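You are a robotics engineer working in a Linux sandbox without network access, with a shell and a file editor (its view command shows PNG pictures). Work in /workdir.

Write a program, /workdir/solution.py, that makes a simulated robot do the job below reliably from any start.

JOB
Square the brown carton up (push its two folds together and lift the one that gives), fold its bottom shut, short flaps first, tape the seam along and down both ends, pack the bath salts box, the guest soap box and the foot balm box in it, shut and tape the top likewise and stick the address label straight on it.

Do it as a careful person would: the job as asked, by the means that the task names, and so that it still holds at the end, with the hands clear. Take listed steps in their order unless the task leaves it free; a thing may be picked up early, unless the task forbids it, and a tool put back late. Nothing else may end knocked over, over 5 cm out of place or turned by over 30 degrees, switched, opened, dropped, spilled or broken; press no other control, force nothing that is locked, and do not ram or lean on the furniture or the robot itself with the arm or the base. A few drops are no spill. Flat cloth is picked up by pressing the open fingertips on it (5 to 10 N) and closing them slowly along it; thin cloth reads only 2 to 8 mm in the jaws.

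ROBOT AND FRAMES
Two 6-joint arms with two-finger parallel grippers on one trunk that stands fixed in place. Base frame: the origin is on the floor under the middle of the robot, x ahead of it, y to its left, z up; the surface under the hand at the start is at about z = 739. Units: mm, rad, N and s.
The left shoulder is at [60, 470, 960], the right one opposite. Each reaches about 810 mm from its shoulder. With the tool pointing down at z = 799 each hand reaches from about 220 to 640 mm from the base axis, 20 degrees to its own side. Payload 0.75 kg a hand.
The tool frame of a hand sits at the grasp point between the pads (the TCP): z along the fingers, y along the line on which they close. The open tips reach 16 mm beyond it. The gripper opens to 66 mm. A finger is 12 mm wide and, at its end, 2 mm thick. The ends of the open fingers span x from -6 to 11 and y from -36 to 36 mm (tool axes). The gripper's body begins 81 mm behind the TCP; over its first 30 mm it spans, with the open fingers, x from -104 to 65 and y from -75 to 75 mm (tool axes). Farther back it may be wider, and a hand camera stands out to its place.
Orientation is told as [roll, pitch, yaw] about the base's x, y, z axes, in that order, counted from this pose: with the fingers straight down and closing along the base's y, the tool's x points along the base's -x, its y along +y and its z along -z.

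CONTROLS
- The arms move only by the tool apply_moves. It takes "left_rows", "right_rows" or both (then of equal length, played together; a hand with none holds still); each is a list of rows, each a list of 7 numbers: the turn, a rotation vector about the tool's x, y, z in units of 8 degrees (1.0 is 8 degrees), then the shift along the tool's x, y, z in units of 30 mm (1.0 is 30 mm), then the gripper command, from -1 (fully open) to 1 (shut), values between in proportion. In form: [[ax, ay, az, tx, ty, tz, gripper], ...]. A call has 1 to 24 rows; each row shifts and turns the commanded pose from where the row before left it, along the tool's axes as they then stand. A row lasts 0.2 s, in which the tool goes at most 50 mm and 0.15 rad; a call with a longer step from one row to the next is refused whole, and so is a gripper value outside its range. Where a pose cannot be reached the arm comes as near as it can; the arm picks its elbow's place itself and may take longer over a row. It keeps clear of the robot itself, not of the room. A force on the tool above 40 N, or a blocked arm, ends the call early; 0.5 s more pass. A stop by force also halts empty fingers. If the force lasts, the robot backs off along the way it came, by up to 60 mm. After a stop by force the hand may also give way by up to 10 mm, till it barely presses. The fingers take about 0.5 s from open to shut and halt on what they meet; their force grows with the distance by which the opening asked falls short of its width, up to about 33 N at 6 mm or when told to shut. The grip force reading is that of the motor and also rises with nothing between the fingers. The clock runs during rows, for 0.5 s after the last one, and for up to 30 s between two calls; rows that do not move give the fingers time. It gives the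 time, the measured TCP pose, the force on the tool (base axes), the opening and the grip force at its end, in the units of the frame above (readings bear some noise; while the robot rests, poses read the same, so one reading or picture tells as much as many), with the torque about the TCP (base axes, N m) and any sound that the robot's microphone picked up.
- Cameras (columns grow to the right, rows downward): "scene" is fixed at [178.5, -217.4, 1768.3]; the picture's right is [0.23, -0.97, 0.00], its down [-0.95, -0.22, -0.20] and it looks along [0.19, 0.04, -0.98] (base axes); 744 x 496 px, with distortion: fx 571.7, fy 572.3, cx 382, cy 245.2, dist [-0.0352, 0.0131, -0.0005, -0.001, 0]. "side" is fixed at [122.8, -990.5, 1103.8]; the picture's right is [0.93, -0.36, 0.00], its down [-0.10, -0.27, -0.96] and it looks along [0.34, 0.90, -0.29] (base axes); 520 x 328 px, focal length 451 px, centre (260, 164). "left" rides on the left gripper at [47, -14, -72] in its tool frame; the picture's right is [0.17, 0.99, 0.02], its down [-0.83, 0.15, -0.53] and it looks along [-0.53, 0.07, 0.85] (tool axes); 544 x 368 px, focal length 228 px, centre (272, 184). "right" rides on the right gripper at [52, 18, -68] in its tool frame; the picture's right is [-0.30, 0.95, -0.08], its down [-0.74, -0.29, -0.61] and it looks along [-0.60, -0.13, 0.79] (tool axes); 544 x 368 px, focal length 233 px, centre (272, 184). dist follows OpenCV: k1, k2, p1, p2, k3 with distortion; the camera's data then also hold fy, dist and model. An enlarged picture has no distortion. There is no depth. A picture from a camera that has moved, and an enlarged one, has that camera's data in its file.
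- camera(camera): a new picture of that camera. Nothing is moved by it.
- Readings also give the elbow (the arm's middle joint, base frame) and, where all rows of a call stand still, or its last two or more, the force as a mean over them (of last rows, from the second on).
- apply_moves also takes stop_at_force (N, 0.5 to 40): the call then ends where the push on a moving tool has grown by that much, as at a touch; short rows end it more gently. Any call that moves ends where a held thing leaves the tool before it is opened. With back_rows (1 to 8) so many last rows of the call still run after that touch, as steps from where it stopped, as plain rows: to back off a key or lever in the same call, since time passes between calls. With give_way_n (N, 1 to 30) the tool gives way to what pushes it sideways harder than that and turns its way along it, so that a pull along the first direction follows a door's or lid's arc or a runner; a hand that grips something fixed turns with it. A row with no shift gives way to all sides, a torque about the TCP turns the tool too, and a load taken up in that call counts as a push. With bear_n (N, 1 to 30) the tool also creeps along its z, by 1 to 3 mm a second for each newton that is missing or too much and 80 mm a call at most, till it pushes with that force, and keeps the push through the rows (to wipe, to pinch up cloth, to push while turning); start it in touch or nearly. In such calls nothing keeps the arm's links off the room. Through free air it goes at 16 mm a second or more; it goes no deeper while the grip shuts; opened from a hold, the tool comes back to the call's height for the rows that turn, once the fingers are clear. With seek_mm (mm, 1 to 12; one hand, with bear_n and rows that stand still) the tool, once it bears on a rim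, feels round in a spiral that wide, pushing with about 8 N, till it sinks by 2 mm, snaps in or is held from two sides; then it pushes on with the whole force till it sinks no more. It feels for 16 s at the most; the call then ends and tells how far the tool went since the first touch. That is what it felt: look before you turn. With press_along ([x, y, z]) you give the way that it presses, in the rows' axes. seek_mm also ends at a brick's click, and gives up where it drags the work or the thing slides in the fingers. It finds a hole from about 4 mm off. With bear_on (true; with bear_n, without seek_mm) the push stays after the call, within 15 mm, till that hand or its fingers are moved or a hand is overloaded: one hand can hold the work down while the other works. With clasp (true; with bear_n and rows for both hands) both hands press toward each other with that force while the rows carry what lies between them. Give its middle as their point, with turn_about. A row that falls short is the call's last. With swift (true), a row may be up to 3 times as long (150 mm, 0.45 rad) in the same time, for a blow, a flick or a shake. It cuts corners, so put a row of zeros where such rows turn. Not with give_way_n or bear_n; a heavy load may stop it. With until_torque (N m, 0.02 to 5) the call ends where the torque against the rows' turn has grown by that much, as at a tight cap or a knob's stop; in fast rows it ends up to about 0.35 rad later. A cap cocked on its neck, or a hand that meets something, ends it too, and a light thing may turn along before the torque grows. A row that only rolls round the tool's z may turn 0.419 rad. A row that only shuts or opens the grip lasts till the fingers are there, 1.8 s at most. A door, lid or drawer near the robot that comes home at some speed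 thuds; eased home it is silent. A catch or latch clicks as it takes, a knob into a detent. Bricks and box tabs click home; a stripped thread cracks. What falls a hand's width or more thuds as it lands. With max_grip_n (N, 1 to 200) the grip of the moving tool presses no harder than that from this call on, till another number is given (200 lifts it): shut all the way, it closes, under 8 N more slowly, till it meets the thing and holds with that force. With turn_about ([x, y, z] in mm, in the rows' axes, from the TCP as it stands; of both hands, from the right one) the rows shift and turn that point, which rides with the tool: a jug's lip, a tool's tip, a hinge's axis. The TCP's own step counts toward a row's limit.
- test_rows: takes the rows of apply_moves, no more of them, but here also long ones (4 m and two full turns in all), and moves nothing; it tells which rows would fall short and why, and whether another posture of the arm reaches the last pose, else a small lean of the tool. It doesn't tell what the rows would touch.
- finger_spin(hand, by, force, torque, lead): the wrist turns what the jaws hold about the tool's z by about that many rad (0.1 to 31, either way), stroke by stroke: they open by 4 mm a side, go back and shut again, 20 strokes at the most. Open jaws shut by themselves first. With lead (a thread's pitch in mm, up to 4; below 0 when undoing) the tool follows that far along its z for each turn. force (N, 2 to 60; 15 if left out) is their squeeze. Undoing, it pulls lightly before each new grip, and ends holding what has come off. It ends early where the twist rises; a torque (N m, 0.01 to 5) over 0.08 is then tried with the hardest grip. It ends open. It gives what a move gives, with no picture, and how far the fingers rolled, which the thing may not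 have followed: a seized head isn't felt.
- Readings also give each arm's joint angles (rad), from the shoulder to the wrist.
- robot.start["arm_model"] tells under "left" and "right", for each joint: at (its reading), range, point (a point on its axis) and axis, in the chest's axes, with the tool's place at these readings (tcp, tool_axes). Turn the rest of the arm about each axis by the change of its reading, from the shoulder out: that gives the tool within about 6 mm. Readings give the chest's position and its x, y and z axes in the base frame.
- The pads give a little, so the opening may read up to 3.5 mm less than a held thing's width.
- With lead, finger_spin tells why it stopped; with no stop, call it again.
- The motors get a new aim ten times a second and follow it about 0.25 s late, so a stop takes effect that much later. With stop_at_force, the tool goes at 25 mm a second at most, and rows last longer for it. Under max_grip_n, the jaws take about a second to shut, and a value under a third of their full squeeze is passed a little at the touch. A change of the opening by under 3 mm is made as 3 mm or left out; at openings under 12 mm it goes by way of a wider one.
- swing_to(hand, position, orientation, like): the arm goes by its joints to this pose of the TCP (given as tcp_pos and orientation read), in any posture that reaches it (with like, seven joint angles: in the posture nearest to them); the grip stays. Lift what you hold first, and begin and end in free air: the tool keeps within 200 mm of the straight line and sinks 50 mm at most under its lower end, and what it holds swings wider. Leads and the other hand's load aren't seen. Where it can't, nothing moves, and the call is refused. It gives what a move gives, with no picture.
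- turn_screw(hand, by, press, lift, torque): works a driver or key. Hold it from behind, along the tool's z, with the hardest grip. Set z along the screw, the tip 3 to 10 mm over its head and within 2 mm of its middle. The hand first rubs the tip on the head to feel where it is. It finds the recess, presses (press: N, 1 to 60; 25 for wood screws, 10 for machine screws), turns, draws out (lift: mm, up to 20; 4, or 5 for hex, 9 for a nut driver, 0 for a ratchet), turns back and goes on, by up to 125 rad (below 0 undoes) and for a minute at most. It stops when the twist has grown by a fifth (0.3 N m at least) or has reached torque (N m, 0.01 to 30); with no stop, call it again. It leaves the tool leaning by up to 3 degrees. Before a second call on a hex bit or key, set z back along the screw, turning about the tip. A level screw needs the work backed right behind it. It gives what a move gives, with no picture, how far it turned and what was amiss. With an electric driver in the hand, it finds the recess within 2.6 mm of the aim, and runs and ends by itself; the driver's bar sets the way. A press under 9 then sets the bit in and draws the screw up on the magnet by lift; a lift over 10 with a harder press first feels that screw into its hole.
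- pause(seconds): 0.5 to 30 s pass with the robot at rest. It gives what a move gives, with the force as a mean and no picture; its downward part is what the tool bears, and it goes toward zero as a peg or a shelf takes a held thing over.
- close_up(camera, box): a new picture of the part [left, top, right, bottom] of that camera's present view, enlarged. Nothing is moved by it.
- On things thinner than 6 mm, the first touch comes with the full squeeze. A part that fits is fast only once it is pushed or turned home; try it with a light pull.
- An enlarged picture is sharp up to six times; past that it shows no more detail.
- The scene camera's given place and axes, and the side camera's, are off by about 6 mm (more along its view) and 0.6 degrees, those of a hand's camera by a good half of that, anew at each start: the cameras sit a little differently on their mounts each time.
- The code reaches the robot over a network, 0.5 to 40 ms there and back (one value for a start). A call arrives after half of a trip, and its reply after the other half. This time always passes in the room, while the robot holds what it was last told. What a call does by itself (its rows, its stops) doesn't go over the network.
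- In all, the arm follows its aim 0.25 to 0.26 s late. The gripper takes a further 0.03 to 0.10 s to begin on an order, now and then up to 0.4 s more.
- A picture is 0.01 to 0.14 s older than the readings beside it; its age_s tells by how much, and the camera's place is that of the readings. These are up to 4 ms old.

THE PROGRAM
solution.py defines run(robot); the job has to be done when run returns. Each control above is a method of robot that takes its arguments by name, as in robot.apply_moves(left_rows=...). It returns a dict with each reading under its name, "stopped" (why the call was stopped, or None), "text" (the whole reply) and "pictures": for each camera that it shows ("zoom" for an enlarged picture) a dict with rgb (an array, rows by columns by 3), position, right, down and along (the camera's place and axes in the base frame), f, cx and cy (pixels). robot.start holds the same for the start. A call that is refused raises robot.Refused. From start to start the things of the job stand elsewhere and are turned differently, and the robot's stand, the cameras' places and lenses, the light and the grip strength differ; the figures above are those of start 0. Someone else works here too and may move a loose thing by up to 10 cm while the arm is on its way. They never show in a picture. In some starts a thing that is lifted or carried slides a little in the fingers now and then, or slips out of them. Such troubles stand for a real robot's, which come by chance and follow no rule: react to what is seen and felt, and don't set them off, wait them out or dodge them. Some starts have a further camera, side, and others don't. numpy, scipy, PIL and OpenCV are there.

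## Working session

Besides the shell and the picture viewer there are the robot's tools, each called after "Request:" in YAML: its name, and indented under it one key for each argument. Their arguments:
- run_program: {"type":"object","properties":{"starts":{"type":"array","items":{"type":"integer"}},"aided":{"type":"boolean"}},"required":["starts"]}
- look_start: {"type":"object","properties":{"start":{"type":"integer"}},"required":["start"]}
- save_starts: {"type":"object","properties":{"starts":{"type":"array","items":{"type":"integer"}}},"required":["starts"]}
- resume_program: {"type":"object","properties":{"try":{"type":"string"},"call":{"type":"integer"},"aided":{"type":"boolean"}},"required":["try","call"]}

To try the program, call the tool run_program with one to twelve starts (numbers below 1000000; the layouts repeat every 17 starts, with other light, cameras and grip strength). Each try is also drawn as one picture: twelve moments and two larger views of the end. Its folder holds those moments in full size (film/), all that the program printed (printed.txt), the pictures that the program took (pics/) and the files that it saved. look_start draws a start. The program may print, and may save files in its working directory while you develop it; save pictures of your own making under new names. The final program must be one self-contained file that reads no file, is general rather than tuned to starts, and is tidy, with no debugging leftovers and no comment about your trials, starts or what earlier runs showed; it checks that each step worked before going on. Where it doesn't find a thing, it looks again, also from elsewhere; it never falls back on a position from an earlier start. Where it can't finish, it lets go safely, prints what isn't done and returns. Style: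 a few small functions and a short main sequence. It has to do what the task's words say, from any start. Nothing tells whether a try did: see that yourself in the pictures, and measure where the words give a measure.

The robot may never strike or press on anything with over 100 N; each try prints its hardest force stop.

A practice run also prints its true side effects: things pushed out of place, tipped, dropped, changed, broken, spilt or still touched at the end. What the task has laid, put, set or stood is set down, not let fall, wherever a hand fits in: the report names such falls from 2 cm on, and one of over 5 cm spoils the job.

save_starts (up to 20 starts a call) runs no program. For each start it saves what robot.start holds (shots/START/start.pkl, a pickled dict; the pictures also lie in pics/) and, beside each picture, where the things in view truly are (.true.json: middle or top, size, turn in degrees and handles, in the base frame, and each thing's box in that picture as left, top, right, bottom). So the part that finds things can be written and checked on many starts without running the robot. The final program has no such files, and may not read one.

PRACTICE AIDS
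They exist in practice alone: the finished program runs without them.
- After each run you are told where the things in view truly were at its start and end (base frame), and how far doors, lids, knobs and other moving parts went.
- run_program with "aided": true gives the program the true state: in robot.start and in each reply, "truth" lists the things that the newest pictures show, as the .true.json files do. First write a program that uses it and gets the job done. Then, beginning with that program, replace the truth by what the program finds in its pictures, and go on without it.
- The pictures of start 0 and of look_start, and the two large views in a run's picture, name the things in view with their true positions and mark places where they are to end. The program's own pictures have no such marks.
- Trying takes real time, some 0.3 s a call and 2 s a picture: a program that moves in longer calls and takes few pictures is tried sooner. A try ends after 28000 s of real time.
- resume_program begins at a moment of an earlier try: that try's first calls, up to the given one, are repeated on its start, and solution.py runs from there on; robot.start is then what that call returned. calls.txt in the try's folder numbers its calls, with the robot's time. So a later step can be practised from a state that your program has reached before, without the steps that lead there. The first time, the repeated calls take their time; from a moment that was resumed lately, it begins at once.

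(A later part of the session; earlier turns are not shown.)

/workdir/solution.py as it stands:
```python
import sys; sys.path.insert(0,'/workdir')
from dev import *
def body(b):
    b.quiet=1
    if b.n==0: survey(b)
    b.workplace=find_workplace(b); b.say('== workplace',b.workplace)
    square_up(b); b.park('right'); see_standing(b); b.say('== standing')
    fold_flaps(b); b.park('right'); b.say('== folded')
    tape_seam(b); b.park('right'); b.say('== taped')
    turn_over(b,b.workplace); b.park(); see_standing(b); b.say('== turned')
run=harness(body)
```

```bash
cd /workdir && cat src/g_square.py dev.py dry.py lg.sh
```

```text
# ---------------------------------------------------------------- squaring the carton up

def flat_frame(cell, flat):
    return np.array([*flat[:2], cell.table]), about_z(flat[2])


def pin_pose(frame, axes, inward=0, height=0):
    """Left fingertips on the strip by which the lower near flap sticks out from under the upper one."""
    return tips_at(frame[0] + frame[1] @ [-32, inward - 125, height], frame[1] @ axes)


def pin_axes(cell, frame):
    """The room that the left hand has for that at best, and how it then leans."""
    def room(axes):
        pose = pin_pose(frame, axes)
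        return min(gap(hand_blocks("left", pose, 0), TRUNK) - 12, *cell.margins("left", [pose], cell.obstacles(*BOXES), 0))

    leans = (turn(X, a) @ turn(Y, -b) @ DOWN for a, b in ((28, 30), (28, 18), (28, 38), (38, 24)))
    return max(((room(axes), axes) for axes in leans), key=lambda r: r[0])


def fold_pose(frame, angle, out=0):
    """Right fingers against the fold that gives, as it rises on its arc."""
    dx, dz, tilt = (np.interp(angle, [0, 45], v) for v in ([-20, 3], [5, -9], [8, 5]))
    place = [LONG / 2 + WIDE * cos(angle) + dx + out, -8, WIDE * sin(angle) + dz]
    return tips_at(frame[0] + frame[1] @ place, frame[1] @ leaning(-X, tilt))


def fingertip(hand, point):
    """Fingertips on a point, as upright as the arm's length allows."""
    return tips_at(point, leaning(outward(hand, point), np.interp(norm((point - SHOULDER[hand])[:2]), [520, 740], [0, 52])))


def squaring_sweep(cell, flat):
    return [b for corner in (2, 50) for b in lying(*flat[:2], cell.table, flat[2], corner).blocks()]


def squaring_spot(cell):
    """Where the flat carton has to lie for both hands to get at it; where it is, if that will do."""
    fixed = cell.obstacles(*BOXES)

    def margins(flat):
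        frame = flat_frame(cell, flat)
        yield cell.on_table(frame[0] + frame[1] @ [-25, -125, 0])
        yield gap([block(*frame, [-110, -127, 0], [260, 127, 14])], fixed) + 10 * (flat is cell.flat)
        yield pin_axes(cell, frame)[0]
        yield from cell.margins("right", [fold_pose(frame, 0, 34), fold_pose(frame, 50)], fixed)
        yield gap([block(*flat_frame(cell, f), [-110, -127, 0], [260, 127, 14]) for f in np.linspace(cell.flat, flat, 7)[1:]], fixed) + 6
        hook = hook_pose(lying(*flat[:2], cell.table, flat[2], 20), 90, 60)
        yield min(gap(hand_blocks("right", hook), fixed) - 8, bearing(outward("right", hook[0])) - flat[2] - 102)

    spots = sorted(map(np.array, itertools.product(range(390, 511, 10), range(-290, -40, 10), range(-130, -54, 5))),
                   key=lambda f: norm((f - cell.flat) * [1, 1, 4]))
    return best([cell.flat] + spots, margins, 10, "open the carton")


def see_lying(cell, angles, flat):
    """Find the carton again as it lies on its front wall, opened by about one of some angles."""
    view = cell.eyes.around(lying(*flat[:2], cell.table, flat[2], 45).middle, 290)
    mask = view.mask(BROWN)
    x, seen = max((fit(lambda x: [(view, view.pose, lying(*x[:2], cell.table, *x[2:]).blocks(), mask)],
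                       [*flat, angle], [30, 30, 8, 20 if angle > 2 else 0.1], (30, 12, 5)) for angle in angles),
                  key=lambda result: result[1][0])
    if seen[0] < 0.5:
        return None
    cell.flat, cell.carton = x[:3], lying(*x[:2], cell.table, *x[2:])
    return cell.carton


def drag(cell, frame, swivel, goal):
    """Turn the flat carton under the right fingertips about the left ones, then draw it along."""
    handle, *pivots = (frame[0] + frame[1] @ p for p in ([105, 10, 12], [-92, -45, 8], [-85, -95, 8], [-60, -105, 8]))
    pivot = best(pivots, lambda p: cell.margins("left", [fingertip("left", p)], cell.obstacles(), 0), 10, "hold the flat carton")
    arc = [fingertip("right", pivot + about_z(a) @ (handle - pivot)) for a in np.linspace(0, swivel, 4)]
    paths = {"left": [fingertip("left", pivot)] * 4, "right": arc} if swivel else {"right": arc}
    cell.reach(**{h: [shifted(p[0], 40 * Z), *p] for h, p in paths.items()}, height=900, left_width=0, right_width=0)
    cell.arrive(**{h: shifted(p[0], 10 * Z) for h, p in paths.items()}, within=4)
    cell.move(**{h: [cell.leading(h, shifted(pose, 10 * Z)) for pose in p[:1] * 7 + p] for h, p in paths.items()}, speed=70, bear_n=6)
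    cell.settle(**{h: p[-1] for h, p in paths.items()}, within=4, pressing=Z)
    cell.shift(left=90 * Z * bool(swivel))
    cell.settle(right=fingertip("right", goal[0] + goal[1] @ [105, 10, 12]), within=3, pressing=Z, tries=9, rest=2, bear_n=6)
    cell.shift(right=70 * Z)


def slide_flat(cell):
    """Make room, and slide the flat carton to where it can be opened."""
    goal = squaring_spot(cell)
    for _ in range(9):
        frames, off = [flat_frame(cell, flat) for flat in np.linspace(cell.flat, goal, 5)], goal - cell.flat
        clear_boxes(cell, squaring_sweep(cell, goal) + hand_blocks("left", pin_pose(frames[-1], pin_axes(cell, frames[-1])[1]))
                    + [block(*f, [-120, -135, 0], [260, 135, 60]) for f in frames] + working_room(cell))
        if norm(off[:2]) < 7 and abs(off[2]) < 3.5:
            return
        share = 22 / max(abs(off[2]), 22)
        drag(cell, frames[0], share * off[2] * (abs(off[2]) > 3), flat_frame(cell, cell.flat + share * off))
        if see_lying(cell, [2], cell.flat + share * off) is None:
            cell.flat = cell.seek("flat carton", lambda v: find_flat(v, cell.table), frames[-1][0], 380)
        cell.angles("dragged", goal, cell.flat)  # DEV
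    raise Failed("the flat carton would not slide")


def pin_ledge(cell, axes):
    """Press on the lower flap's edge; the height at which the fingertips come to rest tells whether they have hit it."""
    inward = 0.5
    for _ in range(8):
        before = cell.flat
        if see_lying(cell, [2], before) is None or norm(cell.flat - before) > 15:
            return False
        frame = flat_frame(cell, cell.flat)
        cell.move([pin_pose(frame, axes, inward, h) for h in (45, 14)], rest=1)
        cell.settle(pin_pose(frame, axes, inward), within=1.2, pressing=Z)
        cell.shift(-23 * Z, speed=30, rest=1)
        height = cell.tips("left")[2] - cell.table
        cell.say("probe", inward, frame[1].T @ (cell.tips("left") - frame[0]), cell.flat)  # DEV
        if 2.2 < height < 6.5:
            return True
        inward += 2.5 if height <= 2.2 else -2
        cell.shift(45 * Z, speed=60)
    return False


def lift_fold(cell):
    """Hold the carton on its left, push the right fold toward the left one and lift it."""
    for _ in range(4):
        slide_flat(cell)
        frame = flat_frame(cell, cell.flat)
        begin, axes = fold_pose(frame, 0, 34), pin_axes(cell, frame)[1]
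        cell.reach([pin_pose(frame, axes, 15, 50), pin_pose(frame, axes)], [shifted(begin, 70 * Z), begin, fold_pose(frame, 55)],
                   height=950, left_width=0, right_width=66)
        if pin_ledge(cell, axes):
            frame = flat_frame(cell, cell.flat)
            cell.arrive(right=shifted(begin, 8 * Z))
            if cell.move(right=[shifted(begin, -6 * Z), begin] + [fold_pose(frame, a) for a in (0, 15, 30, 45, 56)], speed=60, rest=30):
                cell.angles("held"); cell.show()  # DEV
                cell.move(right=[fold_pose(frame, a) for a in (45, 30)], speed=50)
            cell.shift(frame[1] @ [-20, -12, 70], frame[1] @ [40, 0, 70], speed=70)
        cell.park("left")
        if see_lying(cell, [2, 15, 30], cell.flat) is None:
            cell.flat = cell.seek("flat carton", lambda v: find_flat(v, cell.table), frame[0], 380)
        elif cell.carton.corner > 12:
            return
    raise Failed("the carton would not open")


def hook_pose(tube, roll, out=0):
    """Open fingers that slope down over and under the upper near flap of the lying tube."""
    edge = tube.at(WIDE / 2 * cos(tube.corner) - 25, WIDE / 2 * sin(tube.corner), HALF_HEIGHT[0] + FLAP)
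    R = leaning(-tube.axes[:, 2], 45)
    depth = min(60, (WIDE * sin(tube.corner) - 14) / cos(45))
    return tips_at(edge + R @ [-27, 0, depth - out], R @ turn(Z, roll))


def stand_up(cell, goal):
    """Take the tube by its upper near flap and bring it into a pose."""
    tube = cell.carton
    far_edge, tipping = tube.at(0, -WIDE / 2 * sin(tube.corner), -HALF_HEIGHT[0] - FLAP), turn(tube.axes[:, 0], -45)
    edge = tube.at(WIDE / 2 * cos(tube.corner) - 25, WIDE / 2 * sin(tube.corner) + CARD / 2, HALF_HEIGHT[0] + FLAP)
    raised = carried(tube, (far_edge, np.eye(3)), (far_edge, tipping))

    def path(roll):
        hook = hook_pose(tube, roll)
        pinch = far_edge + tipping @ (edge - far_edge) + hook[1][:, 2] * (hook[1][:, 2] @ (hook[0] - edge)), hook[1]
        return [hook_pose(tube, roll, 60), hook, pinch] + [
            carried(pinch, raised, shifted(between(raised, goal, t), lift * Z)) for t, lift in ((0, 105), (0.5, 65), (1, 0))]

    way = best(map(path, (90, -90)), lambda p: cell.margins("right", p, cell.obstacles()), 20, "stand the carton up")
    cell.reach(right=[shifted(way[0], 80 * Z + 20 * X)] + way, right_width=66)
    cell.arrive(right=way[0])
    cell.move(right=cell.leading("right", way[1]), speed=80)
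    cell.angles("hooked"); cell.show("right")  # DEV
    cell.arrive(right=way[2], speed=80)
    cell.jaws(right=0)
    cell.angles("pinched", cell.width("right"))  # DEV
    cell.arrive(right=way[3:], speed=120, within=3)
    cell.carton = goal


def push_square(cell):
    """Push the left fold on toward the right one, past square so that it stays square."""
    tube = cell.carton
    hinge = tube.at(WIDE / 2 * cos(tube.corner) - LONG / 2, WIDE / 2 * sin(tube.corner), 28)

    def push(angle, out=CARD):
        return tips_at(hinge + about_z(tube.yaw + angle) @ [-112, out, 0],
                       leaning(heading(tube.yaw + np.interp(angle, [20, 66, 160], [-10, 5, 30])), 80))

    path = [push(0, 10)] + [push(a) for a in np.linspace(tube.corner, 156, 9)]
    cell.say(best_posture("left", path))  # DEV
    cell.reach([shifted(path[0], -70 * heading(tube.yaw - 10))] + path, left_width=0)
    cell.move(path, speed=90, rest=30)
    cell.angles("over"); cell.show()  # DEV
    cell.move([push(a) for a in (140, 120, 100, 80)] + [push(80, 60)], speed=70)


def set_down(cell):
    """Stand the squared tube, which hangs by its back flap, at the workplace."""
    goal, (p, R) = standing(cell, *cell.workplace), cell.pose("right")
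    axes = about_z(goal.yaw + 180 * (R[:, 1] @ goal.axes[:, 1] < 0)) @ DOWN
    pose = goal.at(-25, (WIDE + CARD) / 2, p[2] - cell.carton.middle[2]), axes
    cell.arrive(right=shifted(pose, 25 * Z), within=4, speed=100)
    cell.move(right=cell.leading("right", shifted(pose, 2 * Z)), speed=50)
    cell.angles("down"); cell.show("right")  # DEV
    cell.jaws(right=66)
    cell.move(right=eased("right", shifted(pose, 70 * Z)))
    cell.carton = goal


def square_up(cell):
    lift_fold(cell)
    cell.angles("lifted", cell.flat, cell.carton.corner)  # DEV
    corner = cell.carton.corner
    back = np.array([445, -150, cell.table + 222])
    stand_up(cell, Carton(back - WIDE / 2 * heading(corner - 70), about_z(-70), corner))
    cell.angles("hanging")  # DEV
    push_square(cell)
    cell.park("left")
    set_down(cell)
"""development harness: loads src/*.py into this namespace, logs, saves state for resume"""
import glob, pickle, time, traceback, os
for f in sorted(glob.glob('/workdir/src/*.py')): exec(compile(open(f).read(),f,'exec'))
np.set_printoptions(precision=1,suppress=True,linewidth=200)
from lib0 import project as proj0
import io
def dumps(d,me):
    class P(pickle.Pickler):
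        def persistent_id(_,o): return 'me' if o is me else None
    f=io.BytesIO(); P(f).dump(d); return f.getvalue()
def loads(x,me):
    class U(pickle.Unpickler):
        def persistent_load(_,i): return me
    return U(io.BytesIO(x)).load()
def _vs(v): return {**{k:x for k,x in v.__dict__.items() if k not in('rgb','hue','vivid','bright','hiding')},'shape':v.hue.shape}
def _vl(v,d): v.__dict__.update(d); v.hue=np.broadcast_to(0,d['shape'])
View.__getstate__,View.__setstate__=_vs,_vl
class Dev(Cell):
    def __init__(s,robot,resume=None):
        s.n=0; s.hist={}; s.log=open('log.txt','w'); s.v={}; s.truth={}; s.t0=time.time()
        if resume:
            s.robot=robot
            s.hist={k:v for k,v in pickle.load(open(f'/workdir/runs/{resume[0]}/hist.pkl','rb')).items() if k<=resume[1]}
            s.n=resume[1]; s.rising={h:0 for h in HANDS}; s.__dict__.update(loads(s.hist[s.n],s))
            s.__dict__.setdefault('edges',[(X,176),(-Y,-380)])
            if 'push' not in s.__dict__: s.push={h:Z*s.__dict__.get('load',{h:0})[h] for h in HANDS}
        else:
            Cell.__init__(s,robot); s.cams={c:{**p,'rgb':p['rgb'][:,:,:0]} for c,p in s.now['pictures'].items()}; s.note(s.now)
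    def say(s,*a): print(f'[{s.n}]',*[round(x,1) if isinstance(x,float) else x for x in a],file=s.log,flush=True)
    def note(s,r):
        for t in r.get('truth',[]): s.truth[t['name'].replace('brown carton ','')]={**t,'n':s.n}
    def save(s,disk=False):
        d={k:v for k,v in s.__dict__.items() if k not in('robot','hist','log','t0','say','trace')}; d['now']={k:v for k,v in s.now.items() if k not in('pictures','truth','text')}
        s.hist[s.n]=dumps(d,s)
        if disk: pickle.dump(s.hist,open('hist.pkl','wb'))
    def call(s,name,**kw):
        s.save(); s.n+=1
        r=Arms.call(s,name,**kw); s.note(r)
        if name in('camera','close_up'):
            pic=list(r['pictures'].values())[0]; pickle.dump(pic,open(f'p{s.n:04d}.pkl','wb'))
        if name=='apply_moves':
            extra=[l for l in r['text'].split('\n') if not l.startswith(('left_','right_','chest','t:','right joints allow','left joints allow','stops so far'))]
            if r['stopped'] or extra: s.say('STOP',extra)
        return r
    def move(s,left=None,right=None,rest=0,**kw):
        f=s.__dict__.pop('trace',None)
        if not f or not s.truth or not getattr(s,'tracing',1): return Arms.move(s,left,right,rest=rest,**kw)
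        P=as_paths(left,right); N=max(map(len,P.values()))
        for i in range(N):
            ok=Arms.move(s,**{h:p[min(i,len(p)-1)] for h,p in P.items()},rest=rest*(i==N-1),**kw)
            try: s.angles(*f(i))
            except KeyError: s.angles()
            if not ok: return False
        return True
    def show(s,*hs):
        for h in hs or HANDS:
            p,R=s.pose(h); c=s.aim[h]
            s.say(h[0],'tips',s.tips(h),'e',p-c[0],'F',s.now[h+'_force'],'w',s.width(h))
    def zoom(s,c,P,half):
        pic=s.cams[c]; u,v=proj0(pic,P)[0]; H,W=pic['rgb'].shape[:2]
        d=min(half*pic['f']/((np.array(P)-pic['position'])@pic['along']),W/2); a=d*H/W
        u=np.clip(u,d,W-d); v=np.clip(v,a,H-a)
        r=s.call('close_up',camera=c,box=[int(u-d),int(v-a),int(u+d),int(v+a)])['pictures']['zoom']
        cv2.imwrite(f'z{s.n:04d}.jpg',r['rgb'][...,::-1]); return r
    def snap(s,c):
        r=s.call('camera',camera=c)['pictures'][c]; cv2.imwrite(f'z{s.n:04d}.jpg',r['rgb'][...,::-1]); return r
    def angles(s,*pre):
        f=s.truth.get('brown carton',{})
        s.say(*pre,' '.join(f"{''.join(w[0] for w in k.split())}={t['now']:.0f}" for k,t in sorted(s.truth.items()) if 'now' in t and t['n']==s.n and abs(t['now'])>=1.5 and not(getattr(s,'quiet',0) and abs(t['now']-90)<3.5)),
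              '|',*s.fresh([f.get(k) for k in('centre','yaw','tilt')]) if f.get('n')==s.n else '')
    def fresh(s,v):
        o=getattr(s,'lastc',None); w=np.r_[v[0],v[1],v[2] or 0]
        if o is not None and np.abs(o-w).max()<1.5: return ''
        s.lastc=w; return [w]
def harness(body,resume=None):
    def run(robot):
        b=Dev(robot,resume)
        try: body(b)
        except Exception: b.say(traceback.format_exc()[-900:])
        b.save(True); b.say('END t',b.now['t'],'real',time.time()-b.t0)
    return run
def tcarton(b):
    """true frame: centre, ex, n (front->back normal), up (toward bottom flaps), theta"""
    P={k:np.array(b.truth[k]['centre']) for k in('brown carton','back wall','left wall','right wall')}
    C=sum(P.values())/4; ex=unit(P['right wall']-P['left wall']); w=unit(P['back wall']-P['brown carton'])
    up=unit(np.cross(ex,w)); return C,ex,np.cross(up,ex),up,b.truth['left wall']['now']
def hgap(b,L=None,R=None):
    L=L or b.aim['left']; R=R or b.aim['right']
    return round(gaps(body_blocks('left',L)+finger_blocks(L,33*(1-b.grip['left'])),body_blocks('right',R)+finger_blocks(R,33*(1-b.grip['right']))).min())
class Replay(Dev):
    """offline access to a run's states and pictures"""
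    def __init__(s,d):
        s.d=d if '/' in d else '/workdir/runs/'+d; s.hist=pickle.load(open(s.d+'/hist.pkl','rb')); s.pics=sorted(int(f[-8:-4]) for f in glob.glob(s.d+'/p[0-9]*.pkl'))
    def at(s,n): s.__dict__.update(loads(s.hist[n],s)); return s
    def call(s,name,**kw):
        p=pickle.load(open(f'{s.d}/p{s.n:04d}.pkl','rb')); return {'pictures':{kw['camera']:p,'zoom':p}}
    def view(s,E,n):
        off=s.__dict__.get('offsets'); s.at(n); s.offsets=off or s.offsets; p=s.call(0,camera='x')['pictures']['x']; w=E.whole
        c='scene' if p['position'][2]>1500 else min(HANDS,key=lambda h:norm(s.pose(h)[0]-p['position']))
        v=E.look(c); E.whole=w or E.whole; return v
def draw(v,blocks,im=None,col=(255,0,0),pose=None):
    im=((v.rgb*1.15).clip(0,1)*255).astype(np.uint8)[...,::-1].copy() if im is None else im; pose=pose or v.pose
    r=rims(blocks,pose[0],4); P=placed(blocks,r[:,0].astype(int),r[:,1:4])
    for p in v.pixels(P[depths(blocks,pose[0],P)>-1],pose).round().astype(int):
        if 0<=p[0]<im.shape[1] and 0<=p[1]<im.shape[0]: im[p[1],p[0]]=col
    return im
def sheet(ims,cols,w,h=None,f='/workdir/w/a.png'):
    h=h or w*2//3; out=np.zeros((h*((len(ims)-1)//cols+1),w*cols,3),np.uint8)
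    for i,m in enumerate(ims):
        k=min(w/m.shape[1],h/m.shape[0]); m=cv2.resize(m,(int(m.shape[1]*k),int(m.shape[0]*k)),interpolation=cv2.INTER_AREA if k<1 else cv2.INTER_CUBIC); out[i//cols*h:,i%cols*w:][:m.shape[0],:m.shape[1]]=m
    cv2.imwrite(f,out)
def tgun(b):
    t=b.truth['red tape gun']; c=np.array(t['centre']); d=unit(c-t['handles'][0]); y=-b.pose('right')[1][:,1]
    z=unit(np.cross(d,y)); return c,np.column_stack([d,np.cross(z,d),z])@about_z(-10.2)
"""dry run of solution.py on an ideal robot with blind (stubbed) vision. usage: dry.py  (resume state)  |  import: mock(cell)"""
import sys,os,re,pickle,inspect; sys.path.insert(0,'/workdir'); os.makedirs('/workdir/w/dry',exist_ok=True); os.chdir('/workdir/w/dry')
import dev
from dev import *
class FV:
    pose=(np.array([200,-200,1700.]),np.eye(3)); hiding=[]
    def mask(s,c): return 0
dev.fit=lambda sc,guess,*a,**k:(np.array(guess,float),np.ones(4))
_pin,_sl=dev.pin_ledge,dev.see_lying
dev.pin_ledge=lambda c,a:c.move([pin_pose(flat_frame(c,c.flat),a,0,h) for h in (45,4)])
dev.see_lying=lambda c,angles,f:_sl(c,[19] if len(angles)>1 else angles,f)
dev.patches=lambda *a:[]
dev.flap_angle=lambda v,c,s:c.flaps[s]
dev.Eyes.look=dev.Eyes.around=lambda *a,**k:FV()
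class Mock:
    Refused=ValueError
    def __init__(s,c):
        s.c=c; s.now=dict(c.now); s.aim=dict(c.sent); s.q={h:c.joints(h)-c.offsets[h] for h in HANDS}; s.bad={}; s.t=0; s.hold=2.5
        dev.find_box=lambda v,name,floor:c.solids[name][0]; dev.find_gun=lambda v,t:c.gun; dev.find_label=lambda v,h:c.label
    def flag(s,kind,val):
        st=[f'{f.function}:{f.lineno}' for f in inspect.stack(0) if '/src/' in f.filename and 'b_arms' not in f.filename or f.function=='body'][:2]
        k=(kind,'<'.join(st)); s.bad[k]=min(s.bad.get(k,999),val)
    def apply_moves(s,**kw):
        for i in range(max(len(kw.get(h+'_rows',[])) for h in HANDS)):
            s.t+=.2
            for h in HANDS:
                if h+'_rows' not in kw: continue
                p,R=s.aim[h]; r=np.array(kw[h+'_rows'][i]); assert norm(r[:3])*8<=8.6 and norm(r[3:6])*30<=50
                s.aim[h]=p,R=p+R@r[3:6]*30,R@turn(r[:3],8); q=nearest(h,(p,R),s.q[h])
                if q is None: s.flag(h+' far',598-norm(p-200*R[:,2]-SHOULDER[h]))
                else:
                    s.q[h]=q; room=min(*(q-LIMITS[:,0]),*(LIMITS[:,1]-q))
                    if room<0: s.flag(h+' j%d'%(1+np.argmin(np.minimum(q-LIMITS[:,0],LIMITS[:,1]-q))),room)
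                q=np.radians(s.q[h]*([-1,1,1,-1,1,-1] if h=='left' else 1)); w=33*(1-r[6])
                fs=[f.function for f in inspect.stack(0)] if w<1 else []
                if w<1: w=50 if 'pick_box' in fs else 21 if 'pick_gun' in fs else s.now[h+'_grip_width'] if s.now[h+'_grip_width'] in(50,21) else 2.5
                s.now.update({h+'_tcp_pos':list(p),h+'_orientation':list(Rotation.from_matrix(R@DOWN).as_euler('xyz')),h+'_grip_width':w,h+'_joint angles':list(np.insert(q,2,0))})
                if i%2==0 and r[:6].any():
                    B=hand_blocks(h,(p,R),w); o=HANDS[h=='left']
                    g=gap(B,hand_blocks(o,s.aim[o],s.now[o+'_grip_width']))
                    if g<int(os.environ.get('AA',14)): s.flag('arm-arm',g)
                    for k,b in s.c.solids.items():
                        g=gap(B[8:] if k in BOXES or k=='gun' else B,b)
                        if g<(16 if k=='trunk' else 3): s.flag(h+' '+k,g)
        return {**s.now,'t':s.t,'text':'t: heard: rip, snap','stopped':None}
    def pause(s,seconds): s.t+=seconds; return {**s.now,'t':s.t,'text':'t:','stopped':None}
    def swing_to(s,**k): return s.pause(0)
    def report(s): return '; '.join(f'{k[0]} {v:.0f} {k[1]}' for k,v in s.bad.items())
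def go(b):
    n=b.n; b.robot=Mock(b); b.zoom=b.snap=b.save=lambda *a,**k:None; b.truth={}; err=''
    try: solution.body(b)
    except Failed as e:
        tb=e.__traceback__; fs=[]
        while tb: fs.append(tb); tb=tb.tb_next
        err='FAILED '+str(e)+' '+'<'.join(f'{f.tb_frame.f_code.co_name}:{f.tb_lineno}' for f in fs[:-4:-1]); L=fs[-1].tb_frame.f_locals
        if 'goals' in L:
            for h,p in as_paths(L['left'],L['right']).items():
                q=L['goals'][h][0]
                for i,x in enumerate(p):
                    q=None if q is None else nearest(h,x,q)
                    if q is None or leeway(q)<0: err+=f' {h}[{i}] {None if q is None else q.round()} {stretch(h,x):.0f}'; break
    except Exception: err=traceback.format_exc()[-700:]
    if os.environ.get('ALL'): print(open('log.txt').read())
    return 't=%.0f calls=%d '%(b.robot.t,b.n-n)+b.robot.report()+' '+err
def layout(k):
    b=Dev.__new__(Dev); b.__dict__.update(pickle.load(open('/workdir/w/cells.pkl','rb'))[k].__dict__); b.eyes.arms=b; b.gun_home=b.gun
    b.n=1; b.log=open('log.txt','w'); return f'{k}: '+go(b)
if __name__=='__main__':
    import solution, multiprocessing
    m=re.search(r"harness\(body,\('(\w+)',(\d+)\)",open('/workdir/solution.py').read())
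    if m and len(sys.argv)<2: print(go(Dev(None,(m[1],int(m[2])))))
    else:
        for r in multiprocessing.Pool(2).imap(layout,[int(a) for a in sys.argv[1:]] or range(17)): print(r)
#!/bin/bash
# lg.sh rundir from to : compact log between call numbers
awk -v a=${2:-0} -v b=${3:-99999} '{if(match($0,/^\[[0-9]+\]/))n=substr($0,2,RLENGTH-2)+0; if(n>=a&&n<=b)print}' /workdir/runs/$1/log.txt | grep -E "${G:-.}" | grep -vE '^ +[~^]+$' | sed "s/ bw=[0-9]*//; s/ rw=[0-9]*//g; s/\([0-9]\)\.[0-9]\?/\1/g; s/  */ /g; s/, / /g; s/\[ /[/g; s/ \]/]/g; s/STOP \['heard: \(.*\)'\]/\1/; s/ | *$//" | cut -c1-${W:-170}
```

```bash
cd /workdir && G='^\[[0-9]+\] [^s]|STOP' ./lg.sh 086_start5 155 230
```

```text
[155] == folded
[168] hold [-47 -18 -14] [-1 -47 -0] [64]
[169] [129 10 -43] [129 16 14] [4 -0 -0] M -6 btf=4
[170] rip
[170] [107 10 -46] [124 17 7] [4 -3 -1] M -8 btf=4
[171] rip
[171] [103 54 -46] [121 12 49] [5 -3 -0] M -9 btf=4
[172] [113 66 -46] [117 12 67] [3 -1 -0] M -2 btf=3
[173] [110 74 -40] [96 16 82] [3 0 0] M 0 btf=3
[174] [94 70 -35] [82 16 75] [3 0 0] M 0 btf=3
[175] rip
[175] [85 51 -20] [66 16 66] [2 3 -0] M 5 btf=3
[176] rip rip
[176] [40 51 0] [30 9 66] [0 2 -0] M 3 btf=3
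[178] hold [-46 -19 -12] [-1 -45 -0] [52]
[179] rip
[179] [-20 51 12] [-12 5 66] [-0 -0 0] M -0 btf=3
[180] rip
[180] [-70 51 22] [-39 2 67] [-2 -6 1] M -5 btf=2
[183] rip
[183] [-108 51 40] [-84 -11 67] [-5 -5 -3] M -1 btf=-6 | [354 -231 859 -48 90]
[184] [-123 54 56] [-115 -8 61] [-1 -1 -4] M 3 btf=-8 | [353 -233 860 -48 90]
[185] rip
[185] [-121 40 61] [-121 -12 39] [-1 0 -5] M 6 btf=-9
[186] rip
[186] [-99 36 61] [-119 -9 28] [-0 4 -3] M 8 btf=-9
[187] [-97 -14 56] [-120 -6 -22] [-0 5 -3] M 7 btf=-9
[188] [-97 -14 48] [-120 -6 -18] [-1 4 -2] M 4 btf=-9
[189] [-97 -14 42] [-126 -6 -17] [-2 4 -1] M 4 btf=-9 | [353 -235 860 -47 90]
[190] [-97 -14 36] [-134 -6 -14] [-2 4 -1] M 4 btf=-9
[191] [-97 -14 30] [-143 -8 -10] [-3 6 -0] M 5 btf=-10
[192] [-150 0 40] [-151 -2 -9] [-2 2 -2] M 3 btf=-10
[196] [-150 0 40] [-151 -1 -8] [-2 2 -2] M 3 ftf=2 | [323 -250 860 -48 90]
[197] snap
[197] [-150 106 30] [-153 -2 99] [-2 2 -2] M 2
[198] [0 116 0] [-10 -4 107] [-2 2 0] M -0
[199] [125 116 -15] [112 -0 114] [-1 2 1] M -2
[208] == taped
[215] [-117 -0 -36] [113 -9 -30] -46 0 | [325 -248 860 -47 90]
[216] [-116 -0 -36] [115 -12 -21] -50 -3 | [338 -203 959 -50 90]
[217] [-116 -1 -35] [114 -14 -27] -49 -0 | [339 -201 962 -50 90]
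[218] [-116 -0 -35] [114 -17 -32] -49 0 | [339 -201 964 -49 90]
[219] [-116 -3 -33] [114 -19 -31] -49 1 | [334 -204 937 -50 71]
[220] [-116 -4 -30] [113 -19 -30] -52 2 | [336 -200 910 -52 52]
[221] [-116 -5 -26] [112 -18 -29] -54 2 | [346 -191 885 -54 31]
[222] [-116 -5 -23] [113 -17 -28] -55 2 | [362 -179 868 -56 11]
[223] [-116 -3 -20] [114 -16 -28] -56 2 rtf=3 | [383 -165 859 -56 10]
[224] [-114 6 -18] [114 -0 -48] -57 -5 rtf=4 | [444 -114 875 -57 72]
[225] [-109 19 -137] [84 -25 -148] -67 -1 rtf=3 | [460 -119 789 -68 90]
[226] STOP ['stopped in row 6 (right hand): the force on the tool passed its limit at 44 N (the readings are from after the stop); the commanded pose is now the measured 
[226] [-85 19 -123] [90 -31 -127] -67 0 ftf=-2 ltf=13 rtf=2 | [462 -119 786 -67 90]
[227] STOP ['stopped in row 10 (left hand): the force on the tool passed its limit at 40 N (the readings are from after the stop); the commanded pose is now the measured 
```

```bash
cd /workdir; cat w/f.py
```

```text
import sys; sys.path.insert(0,'/workdir')
from dev import *
r=Replay(sys.argv[1]); h=sys.argv[4] if len(sys.argv)>4 else 'right'
for n in range(int(sys.argv[2]),int(sys.argv[3])):
    if n in r.hist:
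        r.at(n); p,R=r.pose(h); print(n,'wrist',round(norm(p-200*R[:,2]-SHOULDER[h])),'q',r.joints(h).round(),'F',r.now[h+'_force'],round(norm(r.now[h+'_force'])))
```

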